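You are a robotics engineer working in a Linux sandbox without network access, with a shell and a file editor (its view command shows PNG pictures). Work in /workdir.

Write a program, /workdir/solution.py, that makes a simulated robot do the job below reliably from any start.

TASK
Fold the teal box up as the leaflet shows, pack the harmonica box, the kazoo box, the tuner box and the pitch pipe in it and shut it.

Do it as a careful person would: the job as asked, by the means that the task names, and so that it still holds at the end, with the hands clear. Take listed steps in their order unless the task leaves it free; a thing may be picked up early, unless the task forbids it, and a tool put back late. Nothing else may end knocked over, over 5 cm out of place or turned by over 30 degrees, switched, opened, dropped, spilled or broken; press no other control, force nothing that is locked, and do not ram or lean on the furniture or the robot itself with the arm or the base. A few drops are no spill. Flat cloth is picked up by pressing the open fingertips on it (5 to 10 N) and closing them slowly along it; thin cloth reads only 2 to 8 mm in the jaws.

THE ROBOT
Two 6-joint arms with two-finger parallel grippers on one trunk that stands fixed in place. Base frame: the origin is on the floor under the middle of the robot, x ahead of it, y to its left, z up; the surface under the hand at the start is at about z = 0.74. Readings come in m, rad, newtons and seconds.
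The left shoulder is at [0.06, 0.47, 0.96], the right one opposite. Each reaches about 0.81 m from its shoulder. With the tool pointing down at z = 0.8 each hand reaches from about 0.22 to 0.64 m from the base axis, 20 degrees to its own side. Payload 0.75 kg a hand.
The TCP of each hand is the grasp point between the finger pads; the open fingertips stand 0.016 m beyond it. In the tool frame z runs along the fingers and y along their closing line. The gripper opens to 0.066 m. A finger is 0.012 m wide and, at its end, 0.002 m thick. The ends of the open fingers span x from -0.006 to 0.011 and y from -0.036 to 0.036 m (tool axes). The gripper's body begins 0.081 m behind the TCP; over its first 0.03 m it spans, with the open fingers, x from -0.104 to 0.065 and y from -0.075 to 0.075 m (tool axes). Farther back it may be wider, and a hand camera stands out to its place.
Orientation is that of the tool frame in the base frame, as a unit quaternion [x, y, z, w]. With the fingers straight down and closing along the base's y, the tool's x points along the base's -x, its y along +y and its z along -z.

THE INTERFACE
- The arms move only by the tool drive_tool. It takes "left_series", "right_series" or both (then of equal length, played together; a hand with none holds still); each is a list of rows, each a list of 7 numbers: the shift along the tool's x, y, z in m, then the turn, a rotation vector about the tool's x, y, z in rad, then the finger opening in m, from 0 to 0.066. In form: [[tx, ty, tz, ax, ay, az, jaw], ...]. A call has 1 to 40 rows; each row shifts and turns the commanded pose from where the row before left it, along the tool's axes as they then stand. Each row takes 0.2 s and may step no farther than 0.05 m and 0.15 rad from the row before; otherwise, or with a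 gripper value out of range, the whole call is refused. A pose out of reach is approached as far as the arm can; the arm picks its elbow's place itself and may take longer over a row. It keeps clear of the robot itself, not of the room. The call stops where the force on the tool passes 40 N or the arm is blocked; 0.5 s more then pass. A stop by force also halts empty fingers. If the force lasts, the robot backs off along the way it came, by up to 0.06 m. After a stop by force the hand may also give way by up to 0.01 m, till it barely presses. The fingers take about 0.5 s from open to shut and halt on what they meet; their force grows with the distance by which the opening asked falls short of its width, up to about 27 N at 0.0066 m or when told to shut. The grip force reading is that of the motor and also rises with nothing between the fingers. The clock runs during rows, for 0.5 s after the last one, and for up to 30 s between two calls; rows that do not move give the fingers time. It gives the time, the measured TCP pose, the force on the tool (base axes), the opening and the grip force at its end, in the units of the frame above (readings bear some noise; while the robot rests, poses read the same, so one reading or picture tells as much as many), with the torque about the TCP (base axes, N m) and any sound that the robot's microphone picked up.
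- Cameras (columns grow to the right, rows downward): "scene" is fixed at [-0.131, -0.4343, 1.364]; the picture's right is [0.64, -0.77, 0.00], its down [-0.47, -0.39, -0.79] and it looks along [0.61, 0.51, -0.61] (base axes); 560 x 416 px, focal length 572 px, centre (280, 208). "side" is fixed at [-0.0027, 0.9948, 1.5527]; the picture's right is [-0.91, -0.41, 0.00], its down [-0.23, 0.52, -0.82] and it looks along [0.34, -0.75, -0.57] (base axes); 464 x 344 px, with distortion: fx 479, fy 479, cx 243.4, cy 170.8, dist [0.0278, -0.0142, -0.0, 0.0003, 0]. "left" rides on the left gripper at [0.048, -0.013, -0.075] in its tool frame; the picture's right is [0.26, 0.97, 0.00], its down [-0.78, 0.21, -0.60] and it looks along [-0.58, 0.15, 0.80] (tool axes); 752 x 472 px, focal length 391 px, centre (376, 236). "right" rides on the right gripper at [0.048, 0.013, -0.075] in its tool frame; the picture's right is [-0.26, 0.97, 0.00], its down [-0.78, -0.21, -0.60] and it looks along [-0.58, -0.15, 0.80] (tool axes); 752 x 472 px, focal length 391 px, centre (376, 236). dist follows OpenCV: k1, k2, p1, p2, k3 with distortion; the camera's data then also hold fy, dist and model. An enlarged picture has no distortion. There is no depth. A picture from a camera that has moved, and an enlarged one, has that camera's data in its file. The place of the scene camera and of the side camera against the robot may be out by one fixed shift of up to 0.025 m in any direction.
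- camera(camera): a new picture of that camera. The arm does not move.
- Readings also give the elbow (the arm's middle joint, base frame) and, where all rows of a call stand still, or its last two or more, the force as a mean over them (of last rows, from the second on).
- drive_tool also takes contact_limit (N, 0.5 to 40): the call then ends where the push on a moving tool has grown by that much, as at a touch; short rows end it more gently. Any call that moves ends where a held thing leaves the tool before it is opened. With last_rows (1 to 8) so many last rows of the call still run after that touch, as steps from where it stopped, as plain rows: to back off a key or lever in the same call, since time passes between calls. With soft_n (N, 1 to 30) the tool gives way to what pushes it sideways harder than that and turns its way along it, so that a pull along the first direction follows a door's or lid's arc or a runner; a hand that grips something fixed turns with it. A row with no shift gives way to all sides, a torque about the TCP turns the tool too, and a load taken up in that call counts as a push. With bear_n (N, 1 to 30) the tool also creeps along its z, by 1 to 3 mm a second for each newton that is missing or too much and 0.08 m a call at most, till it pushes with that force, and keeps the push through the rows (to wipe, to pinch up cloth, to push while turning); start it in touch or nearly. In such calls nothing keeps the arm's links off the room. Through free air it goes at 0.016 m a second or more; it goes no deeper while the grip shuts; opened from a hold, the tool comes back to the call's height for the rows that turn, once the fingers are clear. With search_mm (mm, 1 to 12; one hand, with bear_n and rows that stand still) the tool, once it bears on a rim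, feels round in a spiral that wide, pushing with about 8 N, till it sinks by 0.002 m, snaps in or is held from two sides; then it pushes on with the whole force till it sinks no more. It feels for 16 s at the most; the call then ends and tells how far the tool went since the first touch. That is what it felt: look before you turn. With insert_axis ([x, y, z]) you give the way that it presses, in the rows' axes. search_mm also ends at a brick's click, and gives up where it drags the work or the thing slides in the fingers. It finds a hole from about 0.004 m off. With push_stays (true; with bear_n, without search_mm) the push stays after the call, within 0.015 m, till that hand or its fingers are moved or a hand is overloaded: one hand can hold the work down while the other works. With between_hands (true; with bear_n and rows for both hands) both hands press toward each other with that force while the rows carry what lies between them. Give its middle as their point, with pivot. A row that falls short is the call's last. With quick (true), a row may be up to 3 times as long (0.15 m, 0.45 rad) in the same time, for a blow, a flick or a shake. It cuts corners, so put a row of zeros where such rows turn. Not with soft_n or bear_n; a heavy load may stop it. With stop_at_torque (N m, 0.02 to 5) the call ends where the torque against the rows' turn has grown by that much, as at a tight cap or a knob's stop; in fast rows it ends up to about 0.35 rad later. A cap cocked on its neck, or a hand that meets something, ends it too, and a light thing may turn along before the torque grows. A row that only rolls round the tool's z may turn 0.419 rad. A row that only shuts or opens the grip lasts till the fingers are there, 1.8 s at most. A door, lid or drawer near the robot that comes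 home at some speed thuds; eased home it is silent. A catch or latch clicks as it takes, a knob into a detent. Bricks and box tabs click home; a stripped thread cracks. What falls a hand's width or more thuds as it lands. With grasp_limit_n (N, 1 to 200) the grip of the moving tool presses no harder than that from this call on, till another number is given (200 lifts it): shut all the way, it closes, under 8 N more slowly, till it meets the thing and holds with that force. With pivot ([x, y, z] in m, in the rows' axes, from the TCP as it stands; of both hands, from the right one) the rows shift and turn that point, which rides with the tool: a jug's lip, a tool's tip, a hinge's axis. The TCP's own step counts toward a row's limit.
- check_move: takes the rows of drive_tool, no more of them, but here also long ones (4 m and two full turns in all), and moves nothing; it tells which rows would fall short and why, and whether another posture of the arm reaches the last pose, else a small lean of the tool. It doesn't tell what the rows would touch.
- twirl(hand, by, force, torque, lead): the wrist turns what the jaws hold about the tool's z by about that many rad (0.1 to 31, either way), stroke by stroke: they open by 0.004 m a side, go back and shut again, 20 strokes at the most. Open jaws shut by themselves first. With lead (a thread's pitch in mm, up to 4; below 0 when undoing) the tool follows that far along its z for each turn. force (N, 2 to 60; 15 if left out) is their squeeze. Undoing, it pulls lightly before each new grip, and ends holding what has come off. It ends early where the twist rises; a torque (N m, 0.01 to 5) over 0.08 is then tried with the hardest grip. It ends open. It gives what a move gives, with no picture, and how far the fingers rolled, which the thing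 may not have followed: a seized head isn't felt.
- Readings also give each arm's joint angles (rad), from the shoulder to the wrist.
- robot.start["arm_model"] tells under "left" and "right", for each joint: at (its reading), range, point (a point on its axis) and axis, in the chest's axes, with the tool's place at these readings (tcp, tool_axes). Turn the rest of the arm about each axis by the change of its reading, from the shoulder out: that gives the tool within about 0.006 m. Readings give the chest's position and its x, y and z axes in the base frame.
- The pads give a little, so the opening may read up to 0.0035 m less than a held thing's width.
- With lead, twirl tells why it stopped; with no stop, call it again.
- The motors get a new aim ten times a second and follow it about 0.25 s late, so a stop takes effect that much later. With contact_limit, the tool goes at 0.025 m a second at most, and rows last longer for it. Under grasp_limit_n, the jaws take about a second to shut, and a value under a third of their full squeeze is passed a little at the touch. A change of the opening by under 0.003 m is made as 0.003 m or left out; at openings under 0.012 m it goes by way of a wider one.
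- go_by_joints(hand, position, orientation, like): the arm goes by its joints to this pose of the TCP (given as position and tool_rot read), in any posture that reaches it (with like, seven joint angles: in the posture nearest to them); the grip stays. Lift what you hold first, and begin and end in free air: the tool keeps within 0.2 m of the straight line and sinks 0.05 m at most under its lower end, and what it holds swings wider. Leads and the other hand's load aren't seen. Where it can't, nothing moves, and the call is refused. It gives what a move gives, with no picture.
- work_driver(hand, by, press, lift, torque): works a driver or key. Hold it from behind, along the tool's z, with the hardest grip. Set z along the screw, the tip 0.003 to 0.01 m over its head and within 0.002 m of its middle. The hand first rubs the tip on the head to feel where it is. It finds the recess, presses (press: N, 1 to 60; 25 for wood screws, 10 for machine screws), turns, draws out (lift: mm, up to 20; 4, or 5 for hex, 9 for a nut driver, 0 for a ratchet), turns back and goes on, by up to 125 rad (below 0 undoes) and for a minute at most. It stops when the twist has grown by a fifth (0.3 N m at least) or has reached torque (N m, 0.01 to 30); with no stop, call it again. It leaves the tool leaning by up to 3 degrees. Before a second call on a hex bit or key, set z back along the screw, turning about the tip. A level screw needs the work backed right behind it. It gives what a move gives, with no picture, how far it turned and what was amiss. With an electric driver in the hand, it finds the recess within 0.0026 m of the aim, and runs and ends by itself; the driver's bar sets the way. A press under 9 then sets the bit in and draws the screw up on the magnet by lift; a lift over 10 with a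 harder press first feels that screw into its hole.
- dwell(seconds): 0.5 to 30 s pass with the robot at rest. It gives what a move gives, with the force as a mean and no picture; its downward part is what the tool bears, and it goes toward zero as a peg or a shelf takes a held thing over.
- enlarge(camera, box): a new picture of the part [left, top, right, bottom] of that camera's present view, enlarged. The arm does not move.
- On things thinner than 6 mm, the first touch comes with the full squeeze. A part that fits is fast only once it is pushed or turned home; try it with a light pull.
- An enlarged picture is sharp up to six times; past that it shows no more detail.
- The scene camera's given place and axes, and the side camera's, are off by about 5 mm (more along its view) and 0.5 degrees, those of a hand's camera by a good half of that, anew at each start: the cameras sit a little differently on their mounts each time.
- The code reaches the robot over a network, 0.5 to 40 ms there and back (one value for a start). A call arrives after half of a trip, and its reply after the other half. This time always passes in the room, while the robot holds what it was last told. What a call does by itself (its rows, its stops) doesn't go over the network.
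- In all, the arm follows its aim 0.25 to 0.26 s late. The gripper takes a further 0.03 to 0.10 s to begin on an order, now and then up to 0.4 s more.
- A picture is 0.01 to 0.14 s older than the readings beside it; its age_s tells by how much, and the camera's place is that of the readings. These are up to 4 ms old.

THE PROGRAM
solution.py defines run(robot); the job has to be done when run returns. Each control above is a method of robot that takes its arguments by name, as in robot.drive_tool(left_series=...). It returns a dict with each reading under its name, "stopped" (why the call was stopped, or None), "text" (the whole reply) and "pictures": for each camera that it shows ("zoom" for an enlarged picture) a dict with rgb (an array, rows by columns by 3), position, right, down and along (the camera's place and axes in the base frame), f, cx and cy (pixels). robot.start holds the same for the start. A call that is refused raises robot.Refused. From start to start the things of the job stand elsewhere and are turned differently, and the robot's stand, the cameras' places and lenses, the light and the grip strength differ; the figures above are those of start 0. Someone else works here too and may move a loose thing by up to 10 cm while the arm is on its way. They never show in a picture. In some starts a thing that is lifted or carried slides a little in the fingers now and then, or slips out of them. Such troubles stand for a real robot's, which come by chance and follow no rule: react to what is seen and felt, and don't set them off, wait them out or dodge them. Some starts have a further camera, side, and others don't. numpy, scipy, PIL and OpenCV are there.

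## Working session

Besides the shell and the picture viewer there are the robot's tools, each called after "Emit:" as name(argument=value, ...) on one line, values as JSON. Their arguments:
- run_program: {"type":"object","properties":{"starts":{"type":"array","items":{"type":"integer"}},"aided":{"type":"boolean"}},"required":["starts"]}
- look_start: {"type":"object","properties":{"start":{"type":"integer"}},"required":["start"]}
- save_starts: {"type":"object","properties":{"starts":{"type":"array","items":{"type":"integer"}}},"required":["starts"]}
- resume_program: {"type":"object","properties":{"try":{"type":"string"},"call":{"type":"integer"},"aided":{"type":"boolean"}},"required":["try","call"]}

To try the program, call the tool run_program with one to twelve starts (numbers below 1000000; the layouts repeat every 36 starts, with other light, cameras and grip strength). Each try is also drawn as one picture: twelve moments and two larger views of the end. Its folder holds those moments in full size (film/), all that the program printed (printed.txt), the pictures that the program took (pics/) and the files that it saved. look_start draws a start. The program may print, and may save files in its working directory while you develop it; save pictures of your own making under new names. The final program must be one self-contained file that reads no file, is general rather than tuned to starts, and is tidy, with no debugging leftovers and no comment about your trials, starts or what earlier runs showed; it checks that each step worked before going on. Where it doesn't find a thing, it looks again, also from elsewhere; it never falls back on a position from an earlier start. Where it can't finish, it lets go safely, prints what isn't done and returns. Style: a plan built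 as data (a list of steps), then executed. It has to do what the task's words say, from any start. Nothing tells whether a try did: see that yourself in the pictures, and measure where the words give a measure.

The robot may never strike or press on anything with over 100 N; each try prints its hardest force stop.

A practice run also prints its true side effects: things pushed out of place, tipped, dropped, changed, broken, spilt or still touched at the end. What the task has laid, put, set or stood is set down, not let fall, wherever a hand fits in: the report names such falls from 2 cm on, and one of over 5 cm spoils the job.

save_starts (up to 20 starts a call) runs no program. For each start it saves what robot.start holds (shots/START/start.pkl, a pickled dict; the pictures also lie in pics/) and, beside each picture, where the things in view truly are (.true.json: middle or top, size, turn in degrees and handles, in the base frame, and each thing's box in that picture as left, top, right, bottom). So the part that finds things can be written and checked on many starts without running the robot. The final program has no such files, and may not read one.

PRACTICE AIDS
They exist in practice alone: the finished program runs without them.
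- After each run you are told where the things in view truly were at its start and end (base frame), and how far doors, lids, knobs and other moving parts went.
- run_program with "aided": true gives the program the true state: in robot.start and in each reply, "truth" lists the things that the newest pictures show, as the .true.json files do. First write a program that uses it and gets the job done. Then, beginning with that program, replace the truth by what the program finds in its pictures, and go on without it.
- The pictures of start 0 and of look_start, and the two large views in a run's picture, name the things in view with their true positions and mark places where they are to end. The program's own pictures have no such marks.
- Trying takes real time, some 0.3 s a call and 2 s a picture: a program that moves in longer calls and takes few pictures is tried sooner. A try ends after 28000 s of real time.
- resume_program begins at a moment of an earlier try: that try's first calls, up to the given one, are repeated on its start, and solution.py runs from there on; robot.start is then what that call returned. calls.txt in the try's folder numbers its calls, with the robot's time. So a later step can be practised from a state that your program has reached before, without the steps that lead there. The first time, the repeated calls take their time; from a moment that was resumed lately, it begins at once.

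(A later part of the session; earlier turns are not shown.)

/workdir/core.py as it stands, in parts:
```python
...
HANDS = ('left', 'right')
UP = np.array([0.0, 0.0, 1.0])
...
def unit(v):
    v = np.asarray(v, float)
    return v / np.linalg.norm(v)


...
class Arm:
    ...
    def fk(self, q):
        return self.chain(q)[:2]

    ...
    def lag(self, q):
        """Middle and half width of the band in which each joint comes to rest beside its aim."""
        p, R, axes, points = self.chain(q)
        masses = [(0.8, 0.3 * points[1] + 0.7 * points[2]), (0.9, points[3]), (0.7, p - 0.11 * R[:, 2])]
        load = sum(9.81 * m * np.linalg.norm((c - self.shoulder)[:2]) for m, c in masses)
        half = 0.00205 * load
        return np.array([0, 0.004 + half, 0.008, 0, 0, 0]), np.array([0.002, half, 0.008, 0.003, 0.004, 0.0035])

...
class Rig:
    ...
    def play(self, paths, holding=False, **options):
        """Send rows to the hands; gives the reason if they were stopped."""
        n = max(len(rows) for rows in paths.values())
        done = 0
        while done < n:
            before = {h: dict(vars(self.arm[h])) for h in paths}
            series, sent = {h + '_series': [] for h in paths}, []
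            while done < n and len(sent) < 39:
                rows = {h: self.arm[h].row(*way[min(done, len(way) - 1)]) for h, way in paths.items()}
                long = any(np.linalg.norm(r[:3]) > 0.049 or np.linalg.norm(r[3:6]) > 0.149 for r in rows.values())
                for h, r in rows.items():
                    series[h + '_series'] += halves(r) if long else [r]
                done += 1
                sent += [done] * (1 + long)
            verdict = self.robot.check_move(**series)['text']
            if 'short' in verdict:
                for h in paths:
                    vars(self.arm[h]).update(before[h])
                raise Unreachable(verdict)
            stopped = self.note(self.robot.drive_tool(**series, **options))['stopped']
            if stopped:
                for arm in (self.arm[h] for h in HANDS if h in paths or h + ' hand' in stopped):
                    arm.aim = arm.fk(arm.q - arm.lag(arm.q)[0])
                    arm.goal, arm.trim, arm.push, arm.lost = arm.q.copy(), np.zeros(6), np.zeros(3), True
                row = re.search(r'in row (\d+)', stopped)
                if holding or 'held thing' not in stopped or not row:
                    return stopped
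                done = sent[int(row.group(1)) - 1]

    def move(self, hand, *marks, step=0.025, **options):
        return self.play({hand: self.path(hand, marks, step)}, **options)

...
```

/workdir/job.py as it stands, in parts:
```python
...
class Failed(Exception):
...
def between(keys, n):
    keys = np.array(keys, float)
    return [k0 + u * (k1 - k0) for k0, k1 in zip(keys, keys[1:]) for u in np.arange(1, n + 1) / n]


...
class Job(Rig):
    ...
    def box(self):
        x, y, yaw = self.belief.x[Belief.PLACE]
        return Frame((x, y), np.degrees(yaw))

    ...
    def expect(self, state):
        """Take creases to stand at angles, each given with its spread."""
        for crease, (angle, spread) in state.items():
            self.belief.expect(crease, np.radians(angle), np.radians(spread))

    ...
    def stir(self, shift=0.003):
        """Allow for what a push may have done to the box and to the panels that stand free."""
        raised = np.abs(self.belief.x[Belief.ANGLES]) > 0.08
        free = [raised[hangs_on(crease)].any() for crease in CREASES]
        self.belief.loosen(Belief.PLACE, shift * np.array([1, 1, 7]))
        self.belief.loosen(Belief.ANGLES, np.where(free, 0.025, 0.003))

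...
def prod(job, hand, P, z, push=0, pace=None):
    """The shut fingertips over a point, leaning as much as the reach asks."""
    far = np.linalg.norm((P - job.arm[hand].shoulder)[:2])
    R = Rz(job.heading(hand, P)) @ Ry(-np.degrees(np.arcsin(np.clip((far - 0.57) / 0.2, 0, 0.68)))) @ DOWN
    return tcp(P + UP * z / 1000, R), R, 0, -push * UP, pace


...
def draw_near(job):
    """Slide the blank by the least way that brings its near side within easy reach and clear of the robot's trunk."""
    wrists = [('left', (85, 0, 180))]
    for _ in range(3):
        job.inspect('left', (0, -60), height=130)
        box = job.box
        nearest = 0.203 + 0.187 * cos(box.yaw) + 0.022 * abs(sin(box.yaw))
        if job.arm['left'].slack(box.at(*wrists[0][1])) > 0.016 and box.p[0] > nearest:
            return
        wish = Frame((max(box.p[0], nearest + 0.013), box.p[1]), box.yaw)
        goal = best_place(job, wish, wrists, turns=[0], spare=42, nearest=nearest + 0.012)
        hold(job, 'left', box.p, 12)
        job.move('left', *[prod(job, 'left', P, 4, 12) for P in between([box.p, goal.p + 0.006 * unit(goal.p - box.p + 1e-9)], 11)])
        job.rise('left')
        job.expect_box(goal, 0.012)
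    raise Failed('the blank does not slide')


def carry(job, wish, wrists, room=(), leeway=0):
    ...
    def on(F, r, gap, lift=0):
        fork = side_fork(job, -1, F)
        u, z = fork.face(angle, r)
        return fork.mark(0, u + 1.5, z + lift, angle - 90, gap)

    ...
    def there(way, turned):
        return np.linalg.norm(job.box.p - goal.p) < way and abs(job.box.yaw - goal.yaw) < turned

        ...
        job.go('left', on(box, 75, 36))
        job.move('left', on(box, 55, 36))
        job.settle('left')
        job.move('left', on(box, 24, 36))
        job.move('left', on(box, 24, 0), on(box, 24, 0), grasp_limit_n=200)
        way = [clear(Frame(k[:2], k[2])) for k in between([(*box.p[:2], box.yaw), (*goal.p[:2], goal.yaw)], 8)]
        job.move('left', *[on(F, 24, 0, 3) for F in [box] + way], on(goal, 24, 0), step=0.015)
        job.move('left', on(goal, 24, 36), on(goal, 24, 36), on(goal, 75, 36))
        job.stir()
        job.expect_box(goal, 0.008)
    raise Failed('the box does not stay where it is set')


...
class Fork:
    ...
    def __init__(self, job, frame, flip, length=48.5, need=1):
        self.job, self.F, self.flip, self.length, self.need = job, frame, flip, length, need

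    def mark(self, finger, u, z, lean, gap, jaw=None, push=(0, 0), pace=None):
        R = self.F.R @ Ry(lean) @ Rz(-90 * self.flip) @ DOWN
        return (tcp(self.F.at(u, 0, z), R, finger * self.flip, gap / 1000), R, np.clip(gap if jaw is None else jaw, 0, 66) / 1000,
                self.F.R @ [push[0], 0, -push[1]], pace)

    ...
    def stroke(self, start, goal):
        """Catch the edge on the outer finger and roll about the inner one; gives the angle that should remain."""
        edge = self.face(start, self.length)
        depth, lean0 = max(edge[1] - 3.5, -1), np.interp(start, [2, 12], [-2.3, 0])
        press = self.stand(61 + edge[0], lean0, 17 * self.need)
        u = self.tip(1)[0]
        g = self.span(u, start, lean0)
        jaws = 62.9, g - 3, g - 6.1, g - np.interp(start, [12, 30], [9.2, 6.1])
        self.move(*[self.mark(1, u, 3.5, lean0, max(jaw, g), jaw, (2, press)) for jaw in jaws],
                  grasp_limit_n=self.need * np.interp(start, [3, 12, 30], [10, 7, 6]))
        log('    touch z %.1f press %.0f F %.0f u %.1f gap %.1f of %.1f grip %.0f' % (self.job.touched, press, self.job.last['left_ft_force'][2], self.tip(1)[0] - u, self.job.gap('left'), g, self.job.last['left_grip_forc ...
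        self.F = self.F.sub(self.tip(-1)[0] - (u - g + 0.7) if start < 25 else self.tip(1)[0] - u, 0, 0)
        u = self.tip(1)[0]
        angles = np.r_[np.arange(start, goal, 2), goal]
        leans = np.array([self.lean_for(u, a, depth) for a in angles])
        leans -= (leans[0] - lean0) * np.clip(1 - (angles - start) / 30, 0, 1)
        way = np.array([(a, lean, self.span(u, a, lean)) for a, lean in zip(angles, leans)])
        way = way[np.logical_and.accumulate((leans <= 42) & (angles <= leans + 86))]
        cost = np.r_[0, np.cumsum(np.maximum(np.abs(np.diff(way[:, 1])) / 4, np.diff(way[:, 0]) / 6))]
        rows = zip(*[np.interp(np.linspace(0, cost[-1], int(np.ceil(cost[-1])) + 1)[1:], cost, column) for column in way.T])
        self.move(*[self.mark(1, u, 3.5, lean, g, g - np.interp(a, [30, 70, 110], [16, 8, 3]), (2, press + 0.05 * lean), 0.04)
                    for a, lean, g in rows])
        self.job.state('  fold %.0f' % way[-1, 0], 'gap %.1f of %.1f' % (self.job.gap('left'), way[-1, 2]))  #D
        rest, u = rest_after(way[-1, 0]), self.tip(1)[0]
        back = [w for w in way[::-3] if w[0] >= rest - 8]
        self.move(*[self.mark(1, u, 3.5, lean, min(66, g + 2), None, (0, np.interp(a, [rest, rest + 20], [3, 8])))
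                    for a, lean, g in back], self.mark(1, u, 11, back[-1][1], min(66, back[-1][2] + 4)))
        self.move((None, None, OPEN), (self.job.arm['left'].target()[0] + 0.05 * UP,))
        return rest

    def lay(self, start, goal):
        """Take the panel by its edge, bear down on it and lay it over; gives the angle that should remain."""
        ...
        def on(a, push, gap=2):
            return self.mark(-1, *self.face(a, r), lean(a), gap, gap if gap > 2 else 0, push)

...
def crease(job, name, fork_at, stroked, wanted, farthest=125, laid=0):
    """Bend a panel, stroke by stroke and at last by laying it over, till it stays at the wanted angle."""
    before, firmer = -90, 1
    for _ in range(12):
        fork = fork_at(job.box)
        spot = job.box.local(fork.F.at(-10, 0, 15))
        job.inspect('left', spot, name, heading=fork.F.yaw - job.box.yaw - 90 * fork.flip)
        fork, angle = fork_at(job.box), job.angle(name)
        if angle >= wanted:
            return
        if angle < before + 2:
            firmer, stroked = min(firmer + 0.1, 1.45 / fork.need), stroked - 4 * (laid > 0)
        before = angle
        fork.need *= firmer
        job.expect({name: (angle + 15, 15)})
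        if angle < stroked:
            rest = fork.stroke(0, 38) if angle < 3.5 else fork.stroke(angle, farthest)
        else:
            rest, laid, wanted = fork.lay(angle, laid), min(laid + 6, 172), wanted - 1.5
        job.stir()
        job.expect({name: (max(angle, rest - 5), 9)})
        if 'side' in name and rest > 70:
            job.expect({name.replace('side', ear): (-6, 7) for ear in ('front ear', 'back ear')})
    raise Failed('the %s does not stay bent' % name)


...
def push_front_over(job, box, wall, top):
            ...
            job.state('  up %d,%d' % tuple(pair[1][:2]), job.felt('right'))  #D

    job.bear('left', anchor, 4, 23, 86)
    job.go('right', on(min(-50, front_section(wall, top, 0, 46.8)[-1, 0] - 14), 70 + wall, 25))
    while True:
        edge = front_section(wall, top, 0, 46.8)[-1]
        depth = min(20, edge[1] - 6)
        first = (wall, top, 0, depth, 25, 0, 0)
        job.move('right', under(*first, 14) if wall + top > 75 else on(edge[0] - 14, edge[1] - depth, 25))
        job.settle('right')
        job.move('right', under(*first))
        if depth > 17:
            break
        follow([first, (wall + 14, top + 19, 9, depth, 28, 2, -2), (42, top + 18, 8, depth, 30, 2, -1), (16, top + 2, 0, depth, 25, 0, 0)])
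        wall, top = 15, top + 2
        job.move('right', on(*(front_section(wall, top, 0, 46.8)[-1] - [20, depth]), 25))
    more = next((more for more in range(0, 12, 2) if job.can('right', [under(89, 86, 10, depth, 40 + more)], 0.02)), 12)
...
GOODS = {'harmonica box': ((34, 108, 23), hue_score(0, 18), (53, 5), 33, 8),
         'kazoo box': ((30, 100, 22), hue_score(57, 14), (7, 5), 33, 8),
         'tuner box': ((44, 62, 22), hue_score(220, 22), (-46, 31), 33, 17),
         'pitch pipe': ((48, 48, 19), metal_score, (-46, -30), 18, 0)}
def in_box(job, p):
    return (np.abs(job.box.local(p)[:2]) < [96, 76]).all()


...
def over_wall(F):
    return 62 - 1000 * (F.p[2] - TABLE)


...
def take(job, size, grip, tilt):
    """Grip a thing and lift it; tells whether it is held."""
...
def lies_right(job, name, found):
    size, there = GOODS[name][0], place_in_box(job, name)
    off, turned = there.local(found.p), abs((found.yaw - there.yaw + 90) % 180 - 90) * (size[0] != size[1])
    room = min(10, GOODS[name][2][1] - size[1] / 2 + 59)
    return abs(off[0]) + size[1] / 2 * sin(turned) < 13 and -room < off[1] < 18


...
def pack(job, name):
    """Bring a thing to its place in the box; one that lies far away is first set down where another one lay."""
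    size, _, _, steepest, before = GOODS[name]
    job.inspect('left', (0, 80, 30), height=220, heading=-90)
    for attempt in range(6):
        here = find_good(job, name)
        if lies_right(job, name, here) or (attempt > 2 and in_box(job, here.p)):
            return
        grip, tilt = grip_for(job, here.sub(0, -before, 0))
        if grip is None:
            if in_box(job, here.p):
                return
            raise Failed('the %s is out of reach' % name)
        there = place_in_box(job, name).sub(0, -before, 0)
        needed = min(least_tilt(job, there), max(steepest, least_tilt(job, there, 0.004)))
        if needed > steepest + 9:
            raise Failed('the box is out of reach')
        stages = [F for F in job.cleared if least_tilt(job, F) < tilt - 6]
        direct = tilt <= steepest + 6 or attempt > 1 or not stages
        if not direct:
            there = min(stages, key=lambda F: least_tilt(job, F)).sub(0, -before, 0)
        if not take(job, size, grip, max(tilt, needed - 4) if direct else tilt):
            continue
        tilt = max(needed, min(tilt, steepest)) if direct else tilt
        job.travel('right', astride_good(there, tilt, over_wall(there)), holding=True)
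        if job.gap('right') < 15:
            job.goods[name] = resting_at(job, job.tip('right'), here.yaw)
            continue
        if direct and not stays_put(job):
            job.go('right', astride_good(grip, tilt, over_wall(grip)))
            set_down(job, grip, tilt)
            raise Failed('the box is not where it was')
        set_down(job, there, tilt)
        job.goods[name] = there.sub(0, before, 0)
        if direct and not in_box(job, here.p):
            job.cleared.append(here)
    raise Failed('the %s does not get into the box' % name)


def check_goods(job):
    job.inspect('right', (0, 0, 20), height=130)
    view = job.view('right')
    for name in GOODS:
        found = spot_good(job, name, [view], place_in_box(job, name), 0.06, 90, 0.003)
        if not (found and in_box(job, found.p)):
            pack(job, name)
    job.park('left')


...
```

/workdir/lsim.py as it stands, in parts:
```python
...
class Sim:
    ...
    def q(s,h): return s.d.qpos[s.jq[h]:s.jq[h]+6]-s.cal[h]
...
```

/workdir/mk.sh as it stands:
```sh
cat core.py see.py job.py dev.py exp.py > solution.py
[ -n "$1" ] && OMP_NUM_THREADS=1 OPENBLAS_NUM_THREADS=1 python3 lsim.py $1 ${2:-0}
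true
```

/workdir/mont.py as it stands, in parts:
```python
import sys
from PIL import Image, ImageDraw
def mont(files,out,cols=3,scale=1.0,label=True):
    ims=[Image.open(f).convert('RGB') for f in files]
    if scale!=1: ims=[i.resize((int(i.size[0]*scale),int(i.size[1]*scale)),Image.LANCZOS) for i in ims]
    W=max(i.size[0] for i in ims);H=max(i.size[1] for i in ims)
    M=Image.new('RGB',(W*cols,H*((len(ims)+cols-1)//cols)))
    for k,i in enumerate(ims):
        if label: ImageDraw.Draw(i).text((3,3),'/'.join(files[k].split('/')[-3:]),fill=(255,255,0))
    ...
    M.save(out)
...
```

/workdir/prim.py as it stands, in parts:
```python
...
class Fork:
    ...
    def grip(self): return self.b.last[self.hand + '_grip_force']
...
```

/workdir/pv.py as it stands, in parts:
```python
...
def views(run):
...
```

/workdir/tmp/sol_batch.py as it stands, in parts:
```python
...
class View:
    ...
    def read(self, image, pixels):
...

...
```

```bash
cd /workdir && for s in 41 45; do echo "=== $s"; sed -n '/== 16 /,/== 22 /p' runs/051_start$s/log.txt | cut -c1-150; done
```

```text
=== 41
1137 == 16 raise the back wall box 417,116,4 LS=89 RS=89 FW=89 LF=90 RF=90 LB=87 RB=88 WT=92 IW=87 FL=57 LW=92 RW=93 
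    place [0.36 0.09] -20 cost 0 slack [55, 53, 59, 108]
1142 look74 l 177/188 | LS=89~0.4 sd0.5 err 1,1,0 
1156 look75 l 172/188 box 358,90,-20 | LS=89~0.4 sd0.7 err 1,-2,0 
1160 look76 l 166/170 | FL=56~0.7 sd0.6 err 1,-1,0 
1170   bears tilt2 right z 53.7 push 17 F [-2.  0. 20.]
1181   lifted tilt3 LID=13 FL=44 gap 1.9
1185   lowered tilt3 LID=-0 FL=55 
1194   upright tilt3 LID=9 
    tell [np.int64(142), np.int64(140), np.int64(136), np.int64(142)]
1213 look78 r 146/153 BW=30 LID=-0 | BW=31~0.9 LID=-0~1.1 sd1.1 err 2,0,0 
1213 == 17 pack the harmonica box box 359,90,-20 LS=90 RS=90 FW=89 BW=30 LF=90 RF=90 LB=88 RB=89 WT=92 IW=88 FL=55 LW=91 RW=93 
    place [0.36 0.09] -20 cost 0 slack [55, 53, 59, 108]
1219 look79 l 263/277 |  sd0.7 err 1,-0,0 
   spot81 harmonica box cell 4 merit 0.90 err [4. 1.] 5 z 0.759 tilt 0
   spot81 harmonica box cell 4 merit 1.05 err [4. 1.] 5 z 0.759 tilt 0
   spot81 harmonica box cell 4 merit 0.73 err [4. 1.] 5 z 0.759 tilt 0
   spot82 harmonica box cell 4 merit 0.87 err [0. 1.] -1 z 0.759 tilt 0
   spot82 harmonica box cell 1 merit 0.82 err [ 2. -0.] 0 z 0.759 tilt 0
1237   gripped tilt 17 gap 33.2 grip 23
   STOP stopped in row 8 (right hand): the held thing left the tool; the commanded pose is now the measured one
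   spot83 harmonica box cell 4 merit 0.64 err [7. 6.] -4 z 0.783 tilt 28
   spot83 harmonica box cell 1 merit 0.69 err [5. 5.] -2 z 0.783 tilt 28
   spot84 harmonica box cell 4 merit 0.70 err [13.  5.] -8 z 0.783 tilt 28
   spot84 harmonica box cell 1 merit 0.73 err [12.  4.] -8 z 0.783 tilt 28
1252   gripped box 357,111,-17 tilt 17 gap 29.7 grip 23
1256 look85 l BAD 46/242 |  sd1.3 err 3,-21,-3 
1263 TROUBLE pack:1754 Failed('the box is not where it was')
1280 look86 l 192/198 |  sd0.8 err 2,-1,0 
    place [0.36 0.09] -20 cost 0 slack [55, 53, 59, 108]
1288 look87 l 297/309 |  sd0.7 err 2,-1,0 
   spot88 harmonica box cell 4 merit 0.87 err [7. 1.] -5 z 0.781 tilt 25
   spot88 harmonica box cell 1 merit 0.90 err [10.  1.] -6 z 0.781 tilt 25
   spot89 harmonica box cell 4 merit 0.91 err [13.  5.] -6 z 0.781 tilt 25
   spot89 harmonica box cell 1 merit 0.90 err [12.  2.] -6 z 0.781 tilt 25
   spot90 harmonica box cell 4 merit 0.91 err [9. 1.] -6 z 0.781 tilt 25
   spot90 harmonica box cell 1 merit 0.90 err [10.  2.] -4 z 0.781 tilt 25
   spot91 harmonica box cell 4 merit 0.90 err [8. 2.] -3 z 0.781 tilt 25
   spot91 harmonica box cell 1 merit 0.89 err [7. 3.] -2 z 0.781 tilt 25
   spot92 harmonica box cell 4 merit 0.89 err [11.  7.] -1 z 0.781 tilt 25
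   spot92 harmonica box cell 1 merit 0.89 err [9. 4.] -1 z 0.781 tilt 25
   spot93 harmonica box cell 4 merit 0.91 err [9. 4.] -1 z 0.781 tilt 25
   spot93 harmonica box cell 1 merit 0.89 err [7. 4.] 0 z 0.781 tilt 25
1346 TROUBLE box 360,112,-16 pack:1759 Failed('the harmonica box does not get into the box')
1363 look94 l 205/208 |  sd0.8 err 0,-2,1 
    place [0.36 0.09] -20 cost 0 slack [55, 53, 59, 108]
1371 look95 l 260/271 |  sd0.7 err 0,-2,1 
   spot96 harmonica box cell 4 merit 0.94 err [11.  4.] -7 z 0.781 tilt 25
   spot96 harmonica box cell 1 merit 0.91 err [10.  3.] -5 z 0.781 tilt 25
   spot97 harmonica box cell 4 merit 0.95 err [10.  3.] -5 z 0.781 tilt 25
   spot97 harmonica box cell 1 merit 0.91 err [10.  2.] -5 z 0.781 tilt 25
1392   gripped tilt 23 gap 31.6 grip 23
1396 look98 l 239/257 |  sd0.9 err 1,-2,1 
   spot99 harmonica box cell 4 merit 0.84 err [4. 5.] -3 z 0.754 tilt 0
   spot99 harmonica box cell 1 merit 0.76 err [4. 2.] 0 z 0.754 tilt 0
1406 == 18 pack the kazoo box box 364,108,-14 LS=89 RS=89 FW=89 BW=29 LF=90 RF=90 LB=88 RB=88 WT=91 IW=88 FL=55 LW=91 RW=93 
    place [0.36 0.09] -20 cost 0 slack [55, 53, 59, 108]
1409 look100 l BAD 81/270 |  sd0.8 err -3,2,-1 
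1412 look101 l BAD 154/278 |  sd0.8 err -3,2,-1 
1418 look102 l BAD 155/317 |  sd0.9 err -3,2,-1 
spot box [0.006 0.    0.   ] 0 0.504
1425 look106 l 279/286 |  sd1.0 err 2,-1,0 
   spot108 kazoo box cell 4 merit 1.06 err [2. 3.] -1 z 0.759 tilt 0
   spot108 kazoo box cell 4 merit 0.97 err [ 2. -1.] 5 z 0.759 tilt 0
   spot108 kazoo box cell 4 merit 1.19 err [2. 3.] -1 z 0.759 tilt 0
   spot109 kazoo box cell 4 merit 0.88 err [6. 3.] -1 z 0.759 tilt 0
   spot109 kazoo box cell 1 merit 0.84 err [4. 3.] 0 z 0.759 tilt 0
   spot110 kazoo box cell 4 merit 0.88 err [4. 3.] 0 z 0.759 tilt 0
   spot110 kazoo box cell 1 merit 0.85 err [3. 3.] 0 z 0.759 tilt 0
   spot111 kazoo box cell 4 merit 0.89 err [3. 3.] 0 z 0.759 tilt 0
   spot111 kazoo box cell 1 merit 0.85 err [3. 3.] 0 z 0.759 tilt 0
   spot112 kazoo box cell 4 merit 0.91 err [3. 3.] 0 z 0.759 tilt 0
   spot112 kazoo box cell 1 merit 0.84 err [3. 3.] -1 z 0.759 tilt 0
   spot113 kazoo box cell 4 merit 0.91 err [3. 3.] -1 z 0.759 tilt 0
   spot113 kazoo box cell 1 merit 0.84 err [4. 3.] 0 z 0.759 tilt 0
   spot114 kazoo box cell 4 merit 0.94 err [0. 3.] 0 z 0.759 tilt 0
   spot114 kazoo box cell 1 merit 0.87 err [3. 4.] 0 z 0.759 tilt 0
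1496   gripped tilt 20 gap 28.6 grip 23
1500 look115 l 273/277 |  sd1.0 err 2,-1,0 
1508 TROUBLE pack:1759 Failed('the kazoo box does not get into the box')
1526 look116 l 201/205 |  sd0.8 err 1,-1,1 
    place [0.36 0.09] -20 cost 0 slack [55, 53, 59, 108]
1534 look117 l 252/271 |  sd0.7 err 1,-1,1 
   spot118 kazoo box cell 4 merit 0.78 err [ 0. -2.] 0 z 0.754 tilt 0
   spot118 kazoo box cell 1 merit 0.73 err [2. 0.] 0 z 0.754 tilt 0
1540 == 19 pack the tuner box box 365,108,-14 LS=89 RS=89 FW=89 BW=29 LF=90 RF=90 LB=88 RB=88 WT=91 IW=88 FL=55 LW=91 RW=93 
    place [0.36 0.09] -20 cost 0 slack [55, 53, 59, 108]
1542 look119 l 244/268 |  sd0.6 err 1,-1,1 
   spot121 tuner box cell 4 merit 0.56 err [10. -0.] 8 z 0.759 tilt 0
   spot121 tuner box cell 4 merit 0.90 err [10. -0.] 8 z 0.759 tilt 0
   spot121 tuner box cell 4 merit 0.20 err [246.  72.] 50 z 0.759 tilt 0
   spot122 tuner box cell 4 merit 1.19 err [ 2. -0.] 2 z 0.759 tilt 0
   spot122 tuner box cell 1 merit 1.05 err [ 2. -1.] 0 z 0.759 tilt 0
1562   gripped tilt 20 gap 42.7 grip 23
1569 look123 l 213/253 |  sd0.9 err 1,-2,1 
   spot124 tuner box cell 4 merit 1.18 err [4. 4.] -6 z 0.754 tilt 0
   spot124 tuner box cell 1 merit 1.00 err [4. 2.] 0 z 0.754 tilt 0
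1578 == 20 pack the pitch pipe box 365,108,-14 LS=89 RS=89 FW=89 BW=29 LF=90 RF=90 LB=88 RB=88 WT=91 IW=88 FL=55 LW=91 RW=93 
    place [0.36 0.09] -20 cost 0 slack [55, 53, 59, 108]
1580 look125 l 217/268 |  sd0.7 err 1,-2,1 
   spot127 pitch pipe cell 4 merit 0.97 err [ 2. -1.] -15 z 0.757 tilt 0
   spot127 pitch pipe cell 4 merit 0.86 err [-2.  3.] -15 z 0.757 tilt 0
   spot127 pitch pipe cell 4 merit 1.09 err [ 2. -1.] -15 z 0.757 tilt 0
   spot128 pitch pipe cell 4 merit 1.02 err [2. 3.] -66 z 0.757 tilt 0
   spot128 pitch pipe cell 1 merit 0.91 err [ 2. -0.] -66 z 0.757 tilt 0
1600   gripped tilt 18 gap 46.4 grip 23
1605 look129 l 194/263 |  sd0.9 err 1,-1,1 
   spot130 pitch pipe cell 4 merit 1.20 err [ 1. -0.] -76 z 0.752 tilt 0
   spot130 pitch pipe cell 1 merit 0.99 err [1. 1.] -76 z 0.752 tilt 0
1615 == 21 see that all is packed box 365,108,-14 LS=89 RS=89 FW=89 BW=29 LF=90 RF=90 LB=88 RB=88 WT=91 IW=88 FL=55 LW=91 RW=93 
    place [0.36 0.09] -20 cost 0 slack [55, 53, 59, 108]
1617 look131 r 89/94 |  sd1.1 err 1,-1,1 
   spot132 harmonica box cell 3 merit 0.61 err [2. 2.] 0 z 0.754 tilt 0
   spot132 kazoo box cell 3 merit 0.79 err [11.  6.] 0 z 0.754 tilt 0
   spot132 tuner box cell 3 merit 1.03 err [2. 0.] 0 z 0.754 tilt 0
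   spot132 pitch pipe cell 3 merit 1.14 err [4. 1.] -65 z 0.752 tilt 0
1622 == 22 shut the lid box 365,108,-14 LS=89 RS=89 FW=89 BW=29 LF=90 RF=90 LB=88 RB=88 WT=91 IW=88 FL=55 LW=91 RW=93 
=== 45
1076 == 16 raise the back wall box 422,129,2 LS=90 RS=90 FW=89 LF=90 RF=90 LB=86 RB=89 WT=94 IW=85 FL=54 LW=91 RW=95 
    place [0.36 0.09] -20 cost 0 slack [55, 53, 59, 108]
1080 look71 l 164/180 | LS=89~0.4 sd0.6 err 2,-7,-1 
1095 look72 l 160/179 box 357,97,-19 | LS=89~0.4 sd0.7 err 3,-6,-1 
1100 look73 l 143/168 | FL=55~0.8 sd0.7 err 3,-6,-1 
1108   bears tilt3 right z 53.8 push 17 F [-4. -2. 19.]
1118   lifted tilt3 LID=14 FL=44 gap 2.0
1122   lowered tilt3 LID=-0 FL=54 
1131   upright tilt3 LID=10 
    tell [np.int64(151), np.int64(151), np.int64(152), np.int64(156)]
1151 look75 r 157/163 box 357,94,-20 BW=31 LID=-0 | BW=30~1.0 LID=1~1.2 sd1.6 err 1,-7,-0 
1151 == 17 pack the harmonica box box 357,94,-20 LS=90 RS=90 FW=89 BW=31 LF=90 RF=90 LB=87 RB=89 WT=94 IW=85 FL=54 LW=91 RW=95 
    place [0.36 0.09] -20 cost 0 slack [55, 53, 59, 108]
1156 look76 l 258/268 |  sd0.9 err 2,-6,-0 
   spot78 harmonica box cell 4 merit 0.81 err [ 2. -7.] -2 z 0.759 tilt 0
   spot78 harmonica box cell 4 merit 0.94 err [ 2. -7.] -2 z 0.759 tilt 0
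   spot78 harmonica box cell 4 merit 0.65 err [ 2. -7.] -2 z 0.759 tilt 0
   spot79 harmonica box cell 4 merit 0.69 err [-2. -7.] -2 z 0.759 tilt 0
   spot79 harmonica box cell 1 merit 0.65 err [ 0. -7.] 0 z 0.759 tilt 0
1177   gripped tilt 17 gap 33.2 grip 26
1183 look80 l 234/254 |  sd0.9 err 2,-7,-0 
   spot81 harmonica box cell 4 merit 0.86 err [ 6. -0.] -1 z 0.754 tilt 0
   spot81 harmonica box cell 1 merit 0.76 err [ 4. -5.] -1 z 0.754 tilt 0
1194 == 18 pack the kazoo box box 358,95,-19 LS=90 RS=90 FW=89 BW=30 LF=90 RF=90 LB=87 RB=89 WT=94 IW=85 FL=54 LW=91 RW=95 
    place [0.36 0.09] -20 cost 0 slack [55, 53, 59, 108]
1196 look82 l 256/275 |  sd0.8 err 1,-7,-1 
   spot84 kazoo box cell 4 merit 1.05 err [ 2. -7.] -5 z 0.759 tilt 0
   spot84 kazoo box cell 4 merit 0.98 err [ 6. -7.] -5 z 0.759 tilt 0
   spot84 kazoo box cell 4 merit 1.15 err [ 2. -7.] -5 z 0.759 tilt 0
   spot85 kazoo box cell 4 merit 0.97 err [ 2. -7.] 1 z 0.759 tilt 0
   spot85 kazoo box cell 1 merit 0.89 err [ 0. -7.] -2 z 0.759 tilt 0
1215   gripped tilt 14 gap 28.4 grip 26
1220 look86 l 250/260 |  sd0.9 err 1,-6,-1 
   spot87 kazoo box cell 4 merit 0.92 err [ 4. -3.] -2 z 0.754 tilt 0
   spot87 kazoo box cell 1 merit 0.84 err [ 3. -7.] -2 z 0.754 tilt 0
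1230 == 19 pack the tuner box box 358,95,-19 LS=90 RS=90 FW=89 BW=30 LF=90 RF=90 LB=87 RB=89 WT=94 IW=85 FL=54 LW=91 RW=95 
    place [0.36 0.09] -20 cost 0 slack [55, 53, 59, 108]
1232 look88 l 262/272 |  sd0.7 err 1,-6,-1 
   spot90 tuner box cell 4 merit 0.53 err [ 4. -6.] 13 z 0.759 tilt 0
   spot90 tuner box cell 4 merit 0.85 err [ 8. -2.] 7 z 0.759 tilt 0
   spot90 tuner box cell 4 merit 0.39 err [36. 90.] -5 z 0.759 tilt 0
   spot91 tuner box cell 4 merit 1.18 err [ 0. -6.] 1 z 0.759 tilt 0
   spot91 tuner box cell 1 merit 1.05 err [-1. -6.] 0 z 0.759 tilt 0
1253   gripped tilt 17 gap 42.4 grip 26
1260 look92 l BAD 1/245 box 357,236,-24 |  sd2.0 err 2,-147,4 
1272 TROUBLE pack:1754 Failed('the box is not where it was')
1289 look93 l BAD 5/219 |  sd4.5 err 2,-147,4 
1292 look94 l BAD 5/263 |  sd6.3 err 2,-147,4 
1297 look95 l BAD 9/299 |  sd6.2 err 2,-147,4 
spot box [-0.006  0.15   0.   ] -4 0.5
1304 look99 l 227/280 |  sd0.9 err 5,-8,-1 
    place [0.36 0.09] -20 cost 0 slack [55, 53, 59, 108]
1312 look100 l 145/179 | LS=89~0.4 sd0.6 err 5,-8,-0 
1326 look101 l 154/172 box 359,98,-19 | LS=89~0.4 sd0.7 err 3,-7,-1 
1329 look102 l 241/271 |  sd0.7 err 3,-7,-1 
   spot103 tuner box cell 4 merit 1.12 err [ 1. -6.] 2 z 0.759 tilt 0
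   spot103 tuner box cell 1 merit 1.00 err [ 0. -6.] 0 z 0.759 tilt 0
1340   gripped tilt 17 gap 42.2 grip 26
1348 look104 l 216/258 |  sd0.9 err 2,-7,-1 
   spot105 tuner box cell 4 merit 1.28 err [ 5. -5.] -7 z 0.754 tilt 0
   spot105 tuner box cell 1 merit 1.04 err [ 4. -6.] -1 z 0.754 tilt 0
1357 == 20 pack the pitch pipe box 357,98,-19 LS=90 RS=90 FW=89 BW=29 LF=90 RF=90 LB=86 RB=89 WT=94 IW=85 FL=54 LW=91 RW=95 
    place [0.36 0.09] -20 cost 0 slack [55, 53, 59, 108]
1359 look106 l 247/275 |  sd0.7 err 3,-7,-1 
   spot108 pitch pipe cell 4 merit 1.03 err [ -2. -12.] -10 z 0.757 tilt 0
   spot108 pitch pipe cell 4 merit 1.01 err [ -2. -12.] -10 z 0.757 tilt 0
   spot108 pitch pipe cell 4 merit 1.05 err [-2. -8.] -10 z 0.757 tilt 0
   spot109 pitch pipe cell 4 merit 0.99 err [ -6. -12.] -69 z 0.757 tilt 0
   spot109 pitch pipe cell 1 merit 0.78 err [ -2. -10.] -69 z 0.757 tilt 0
1381   gripped tilt 5 gap 45.6 grip 26
1386 look110 l 223/262 |  sd0.9 err 2,-7,-1 
   spot111 pitch pipe cell 4 merit 0.94 err [ 2. -1.] -73 z 0.752 tilt 0
   spot111 pitch pipe cell 1 merit 0.70 err [ 2. -5.] -73 z 0.752 tilt 0
1394 == 21 see that all is packed box 357,98,-19 LS=90 RS=90 FW=89 BW=29 LF=90 RF=90 LB=86 RB=89 WT=94 IW=85 FL=54 LW=91 RW=95 
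    place [0.36 0.09] -20 cost 0 slack [55, 53, 59, 108]
1396 look112 r 119/124 |  sd1.4 err 2,-7,-1 
   spot113 harmonica box cell 3 merit 0.64 err [ 9. -7.] 4 z 0.754 tilt 0
   spot113 kazoo box cell 3 merit 0.72 err [8. 1.] -2 z 0.754 tilt 0
   spot113 tuner box cell 3 merit 0.99 err [ 3. -6.] -1 z 0.754 tilt 0
   spot113 pitch pipe cell 3 merit 0.69 err [ 7. -2.] -69 z 0.752 tilt 0
1402 == 22 shut the lid box 357,98,-19 LS=90 RS=90 FW=89 BW=29 LF=90 RF=90 LB=86 RB=89 WT=94 IW=85 FL=54 LW=91 RW=95 
```

```bash
cd /workdir && cat pv.py | head -30; ls runs/051_start41/pics | grep png | sed -n '84,120p' | tr '\n' ' '; echo; ls runs/051_start45/pics | grep png | sed -n '92,100p' | tr '\n' ' '
```

```text
"""helpers: views of a recorded run.  from pv import *; V=views('048_start9'); V(77) is the 77th view"""
import pickle,glob,re,os
exec(open('/workdir/core.py').read()+open('/workdir/see.py').read()+open('/workdir/job.py').read())
def log(*a): pass
def views(run):
    st=pickle.load(open(f'/workdir/runs/{run}/rec.pkl','rb'))
    fs=[f for f in sorted(glob.glob(f'/workdir/runs/{run}/pics/*.png'),key=lambda f:int(os.path.basename(f).split('_')[0])) if not os.path.basename(f).startswith('000')]
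    arms={h:Arm(h,st['start']) for h in HANDS}
    def V(n):
        r=st['rec'][n-1]; c=r['camera']; rep=r['reply']
        pic=dict(r['picture'],rgb=cv2.imread(fs[n-1])[:,:,::-1]); v=View(pic,st['gain'][c]); v.file=fs[n-1]; v.r=r
        b=Belief(); b.x,b.P=r['x'].copy(),r['P'].astype(float); v.belief=b
        if c in HANDS:
            v.ride(np.array(rep[c+'_position']),Rot.from_quat(rep[c+'_tool_rot']).as_matrix(),rep[c+'_finger_gap']); v.joints=np.array(rep[c+'_joint angles'])[JOINTS]
            b.place_camera(v,arms[c],b.x); v.arm=arms[c]
        return v
    V.st=st
    return V
1787_right.png 1791_right.png 1795_right.png 1811_left.png 1826_right.png 1830_left.png 1834_right.png 1838_right.png 1842_right.png 1864_left.png 1880_right.png 1884_right.png 1886_right.png 1892_right.png 190_left.png 1939_left.png 1945_right.png 214_left.png 238_left.png 242_left.png 267_left.png 271_left.png 299_left.png 323_left.png 350_left.png 373_left.png 395_left.png 399_left.png 424_left.png 428_left.png 478_left.png 484_left.png 489_left.png 541_left.png 547_left.png 570_left.png 593_left.png 
421_left.png 425_left.png 450_left.png 454_left.png 506_left.png 513_left.png 531_left.png 535_left.png 587_left.png 
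```

```bash
cd /workdir && python3 - <<'E'
from pv import *
V=views('051_start41'); W=views('051_start45')
fs=[V(n).file for n in (83,85,88,109,112)]+[W(92).file]
print(fs)
import os; os.system('python3 mont.py tmp/m.png 3 0.7 '+' '.join(fs))
E
```

```text
['/workdir/runs/051_start41/pics/1386_right.png', '/workdir/runs/051_start41/pics/1404_left.png', '/workdir/runs/051_start41/pics/1443_right.png', '/workdir/runs/051_start41/pics/1626_right.png', '/workdir/runs/051_start41/pics/1674_right.png', '/workdir/runs/051_start45/pics/1416_left.png']
```

View /workdir/tmp/m.png

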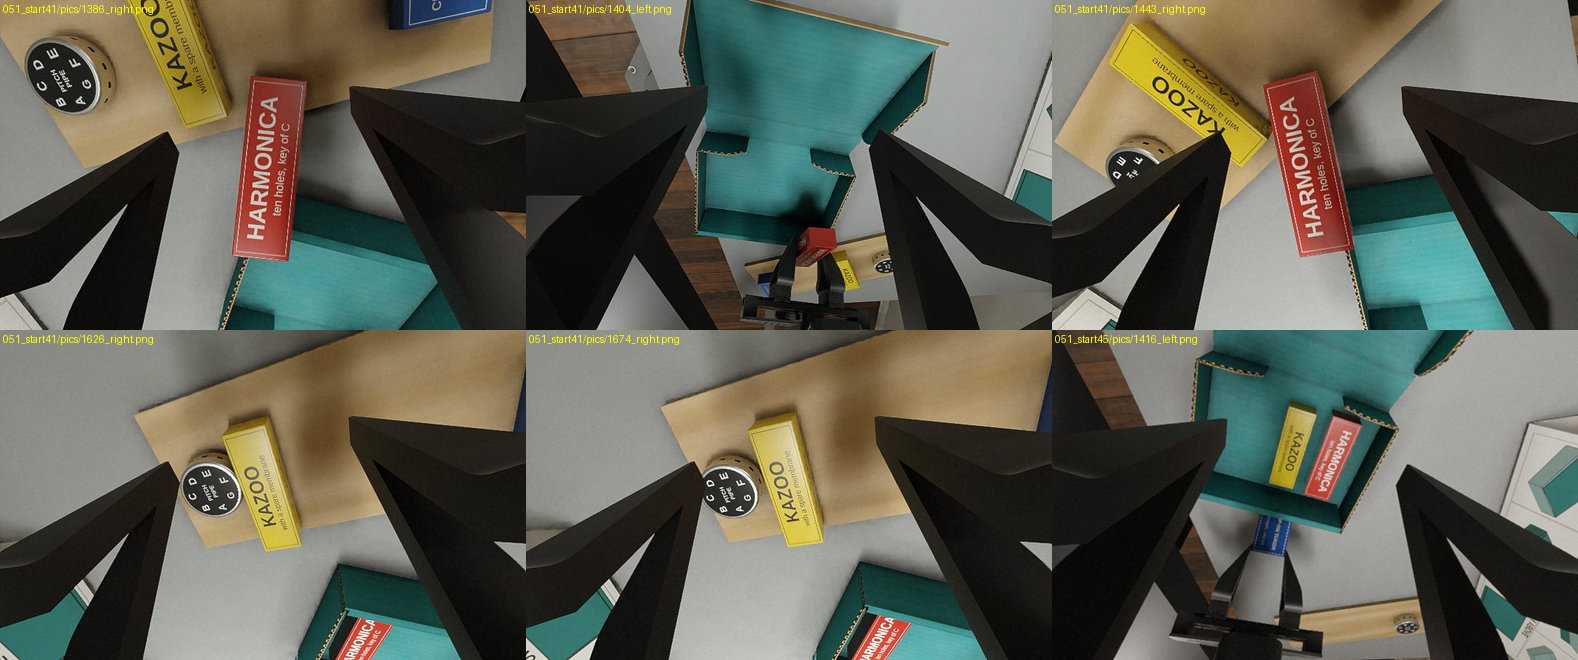

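```bash
cd /workdir && python3 - <<'E'
import re
def sub(f,a,b,n=1):
    s=open(f).read(); assert s.count(a)==n,(f,a,s.count(a)); open(f,'w').write(s.replace(a,b))
# (a) idle hand
sub('core.py',"""            if stopped:
                for arm in (self.arm[h] for h in HANDS if h in paths or h + ' hand' in stopped):
                    arm.aim = arm.fk(arm.q - arm.lag(arm.q)[0])
                    arm.goal, arm.trim, arm.push, arm.lost = arm.q.copy(), np.zeros(6), np.zeros(3), True
                row""","""            if stopped:
                self.take_up([h for h in HANDS if h in paths or h + ' hand' in stopped])
                row""")
sub('core.py',"""    def move(self, hand, *marks, step=0.025, **options):""","""    def take_up(self, halted):
        \"\"\"A stop takes the aims of both hands back to where they are; one that was only pressing is made to press again.\"\"\"
        for hand in halted:
            arm = self.arm[hand]
            arm.aim = arm.fk(arm.q - arm.lag(arm.q)[0])
            arm.goal, arm.trim, arm.push, arm.lost = arm.q.copy(), np.zeros(6), np.zeros(3), True
        for hand in set(HANDS) - set(halted):
            arm = self.arm[hand]
            arm.aim = arm.fk(arm.q)
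            if arm.push.any():
                self.play({hand: [(arm.goal, arm.jaw, arm.push)]})

    def move(self, hand, *marks, step=0.025, **options):""")
# (b) drag
sub('job.py',"""        job.move('left', *[prod(job, 'left', P, 4, 12) for P in between([box.p, goal.p + 0.006 * unit(goal.p - box.p + 1e-9)], 11)])""",
"""        drag = 6 * unit(goal.p - box.p + 1e-9) - 12 * UP
        job.move('left', *[(*prod(job, 'left', P, 4)[:3], drag) for P in between([box.p, goal.p], 11)])""")
# (c) descending approach
sub('job.py',"else on(edge[0] - 14, edge[1] - depth, 25))","else on(edge[0] - 14, edge[1] - depth + 6, 25))")
# (d) stops ease the next stroke
sub('job.py',"""        self.job, self.F, self.flip, self.length, self.need = job, frame, flip, length, need
""","""        self.job, self.F, self.flip, self.length, self.need, self.stopped = job, frame, flip, length, need, False
""")
sub('job.py',"""        self.move(*[self.mark(1, u, 3.5, lean, g, g - np.interp(a, [30, 70, 110], [16, 8, 3]), (2, press + 0.05 * lean), 0.04)
                    for a, lean, g in rows])""","""        self.stopped = self.move(*[self.mark(1, u, 3.5, lean, g, g - np.interp(a, [30, 70, 110], [16, 8, 3]), (2, press + 0.05 * lean), 0.04)
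                                   for a, lean, g in rows])""")
sub('job.py',"""    before, firmer = -90, 1
""","""    before, firmer, stopped = -90, 1, False
""")
sub('job.py',"""        if angle < before + 2:
            firmer""","""        if stopped:
            firmer = max(firmer - 0.12, 0.7)
        elif angle < before + 2:
            firmer""")
sub('job.py',"""        job.stir()
        job.expect({name: (max(angle, rest - 5), 9)})""","""        stopped = fork.stopped
        job.stir()
        job.expect({name: (max(angle, rest - 5), 9)})""")
# (e) carry height
sub('job.py',"return 62 - 1000","return 78 - 1000")
E
grep -n "def take" -A16 job.py; grep -n "s.qa\[g\]=s.q(g)-s.mid" lsim.py | cut -c1-80; cat batch.sh par.sh
```

```text
1043:def take(job, size, grip, tilt):
1044-    """Grip a thing and lift it; tells whether it is held."""
1045-    wide = size[0] + (14 if in_box(job, grip.p) else 26)
1046-    job.go('right', astride_good(grip, tilt, over_wall(grip), wide))
1047-    job.move('right', astride_good(grip, tilt, 25, wide))
1048-    job.settle('right')
1049-    job.move('right', astride_good(grip, tilt, 0, wide, 0.012))
1050-    if grip.local(job.tip('right'))[2] < size[2] - 5:
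1051-        job.move('right', *[astride_good(grip, tilt)] * 2, grasp_limit_n=200)
1052-        job.state('  gripped', 'tilt %d gap %.1f grip %.0f' % (tilt, job.gap('right'), job.last['right_grip_force']))  #D
1053-        if 15 < job.gap('right') < size[0] + 6:
1054-            job.move('right', astride_good(grip, tilt, over_wall(grip)), holding=True)
1055-            return job.gap('right') > 15
1056-    job.move('right', astride_good(grip, tilt, 4, wide), astride_good(grip, tilt, over_wall(grip), wide))
1057-    return False
1058-
1059-
154:                        for g in ser: s.qa[g]=s.q(g)-s.mid[g]; s.cmd[g]=s.ar
# sh batch.sh "starts" : local runs, two at a time, logs in tmp/L<start>.txt
cp solution.py tmp/sol_batch.py
echo $1 | tr ' ' '\n' | xargs -P 2 -I{} sh -c 'W={} SOL=/workdir/tmp/sol_batch.py OMP_NUM_THREADS=1 OPENBLAS_NUM_THREADS=1 python3 lsim.py {} ${SEED:-0} > tmp/L{}.txt 2>&1'
for s in $1; do echo "$s: $(grep -c STOP tmp/L$s.txt) stops; $(grep -h TOUCH tmp/L$s.txt | tr -d '\n' | sed 's/SOUND//g;s/  */ /g' | cut -c1-100) $(grep '^[0-9]* == ' tmp/L$s.txt | tail -2 | head -1 | cut -c1-32) $(grep FAILED tmp/L$s.txt | cut -c8-220)"; done
# sh par.sh "tag:ENV=.. ENV=..:start" ... : local runs two at a time -> tmp/<tag>.txt
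cp solution.py tmp/sol_par.py
for a in "$@"; do echo "$a"; done | xargs -d '\n' -P 2 -I{} sh -c 'a="{}"; t=${a%%:*}; r=${a#*:}; e=${r%:*}; s=${r##*:}; eval "$e W=$t SOL=/workdir/tmp/sol_par.py OMP_NUM_THREADS=1 OPENBLAS_NUM_THREADS=1 python3 lsim.py $s > tmp/$t.txt 2>&1"'
```

```bash
cd /workdir && python3 - <<'E'
def sub(f,a,b,n=1):
    s=open(f).read(); assert s.count(a)==n,(f,a,s.count(a)); open(f,'w').write(s.replace(a,b))
sub('job.py',"""def take(job, size, grip, tilt):
    \"\"\"Grip a thing and lift it; tells whether it is held.\"\"\"
    wide = size[0] + (14 if in_box(job, grip.p) else 26)
""","""def take(job, size, grip, tilt, misses):
    \"\"\"Grip a thing and lift it; tells whether it is held. After a miss the fingers keep closer to it.\"\"\"
    wide = size[0] + (14 if in_box(job, grip.p) else (26, 14, 8)[misses % 3])
""")
sub('job.py',"""    \"\"\"Bring a thing to its place in the box; one that lies far away is first set down where another one lay.\"\"\"
    size, _, _, steepest, before = GOODS[name]
""","""    \"\"\"Bring a thing to its place in the box; tells whether it got there.

    One that lies far away is first set down where another one lay. One that is hemmed in is left till the others are gone.\"\"\"
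    (size, _, _, steepest, before), misses = GOODS[name], 0
""")
sub('job.py',"""        if lies_right(job, name, here) or (attempt > 2 and in_box(job, here.p)):
            return
""","""        if lies_right(job, name, here) or (attempt > 2 and in_box(job, here.p)):
            return True
""")
sub('job.py',"""            if in_box(job, here.p):
                return
            raise""","""            if in_box(job, here.p):
                return True
            raise""")
sub('job.py',"""        if not take(job, size, grip, max(tilt, needed - 4) if direct else tilt):
            continue""","""        if not take(job, size, grip, max(tilt, needed - 4) if direct else tilt, misses):
            misses += 1
            continue""")
sub('job.py',"""    raise Failed('the %s does not get into the box' % name)


def check_goods""","""    return False


def check_goods""")
sub('job.py',"""        if not (found and in_box(job, found.p)):
            pack(job, name)
""","""        if not (found and in_box(job, found.p)) and not pack(job, name):
            raise Failed('the %s does not get into the box' % name)
""")
sub('lsim.py',"for g in ser: s.qa[g]=s.q(g)-s.mid[g]; s.cmd[g]","for g in HANDS: s.qa[g]=s.q(g)-s.mid[g]*(g in ser); s.cmd[g]")
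E
grep -n "^def pack" -A50 job.py | head -70; sh mk.sh; time CFG="var=0.03 IW=1.03" sh batch.sh "12 17"
```

```text
1089:def pack(job, name):
1090-    """Bring a thing to its place in the box; tells whether it got there.
1091-
1092-    One that lies far away is first set down where another one lay. One that is hemmed in is left till the others are gone."""
1093-    (size, _, _, steepest, before), misses = GOODS[name], 0
1094-    job.inspect('left', (0, 80, 30), height=220, heading=-90)
1095-    for attempt in range(6):
1096-        here = find_good(job, name)
1097-        if lies_right(job, name, here) or (attempt > 2 and in_box(job, here.p)):
1098-            return True
1099-        grip, tilt = grip_for(job, here.sub(0, -before, 0))
1100-        if grip is None:
1101-            if in_box(job, here.p):
1102-                return True
1103-            raise Failed('the %s is out of reach' % name)
1104-        there = place_in_box(job, name).sub(0, -before, 0)
1105-        needed = min(least_tilt(job, there), max(steepest, least_tilt(job, there, 0.004)))
1106-        if needed > steepest + 9:
1107-            raise Failed('the box is out of reach')
1108-        stages = [F for F in job.cleared if least_tilt(job, F) < tilt - 6]
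1109-        direct = tilt <= steepest + 6 or attempt > 1 or not stages
1110-        if not direct:
1111-            there = min(stages, key=lambda F: least_tilt(job, F)).sub(0, -before, 0)
1112-        if not take(job, size, grip, max(tilt, needed - 4) if direct else tilt, misses):
1113-            misses += 1
1114-            continue
1115-        tilt = max(needed, min(tilt, steepest)) if direct else tilt
1116-        job.travel('right', astride_good(there, tilt, over_wall(there)), holding=True)
1117-        if job.gap('right') < 15:
1118-            job.goods[name] = resting_at(job, job.tip('right'), here.yaw)
1119-            continue
1120-        if direct and not stays_put(job):
1121-            job.go('right', astride_good(grip, tilt, over_wall(grip)))
1122-            set_down(job, grip, tilt)
1123-            raise Failed('the box is not where it was')
1124-        set_down(job, there, tilt)
1125-        job.goods[name] = there.sub(0, before, 0)
1126-        if direct and not in_box(job, here.p):
1127-            job.cleared.append(here)
1128-    return False
1129-
1130-
1131-def check_goods(job):
1132-    job.inspect('right', (0, 0, 20), height=130)
1133-    view = job.view('right')
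1134-    for name in GOODS:
1135-        found = spot_good(job, name, [view], place_in_box(job, name), 0.06, 90, 0.003)
1136-        if not (found and in_box(job, found.p)) and not pack(job, name):
1137-            raise Failed('the %s does not get into the box' % name)
1138-    job.park('left')
1139-
12: 0 stops;  TOUCH rightcam/wall top t984 [[0.34, 0.42, 0.97], [0.29, 0.19, 0.77]] 1026 == 22 shut the lid box 334, 
17: 14 stops;  TOUCH leftcam/rightrail t510 [[0.42, 0.18, 0.82], [0.29, 0.18, 0.81]] TOUCH leftrail/right side t79 452 == 9 raise the front wall an run:1948 | carry_out:1842 Failed(Failed('the right arm was stopped on its way'))
real	2m7.992s
user	3m36.830s
sys	0m0.354s
```

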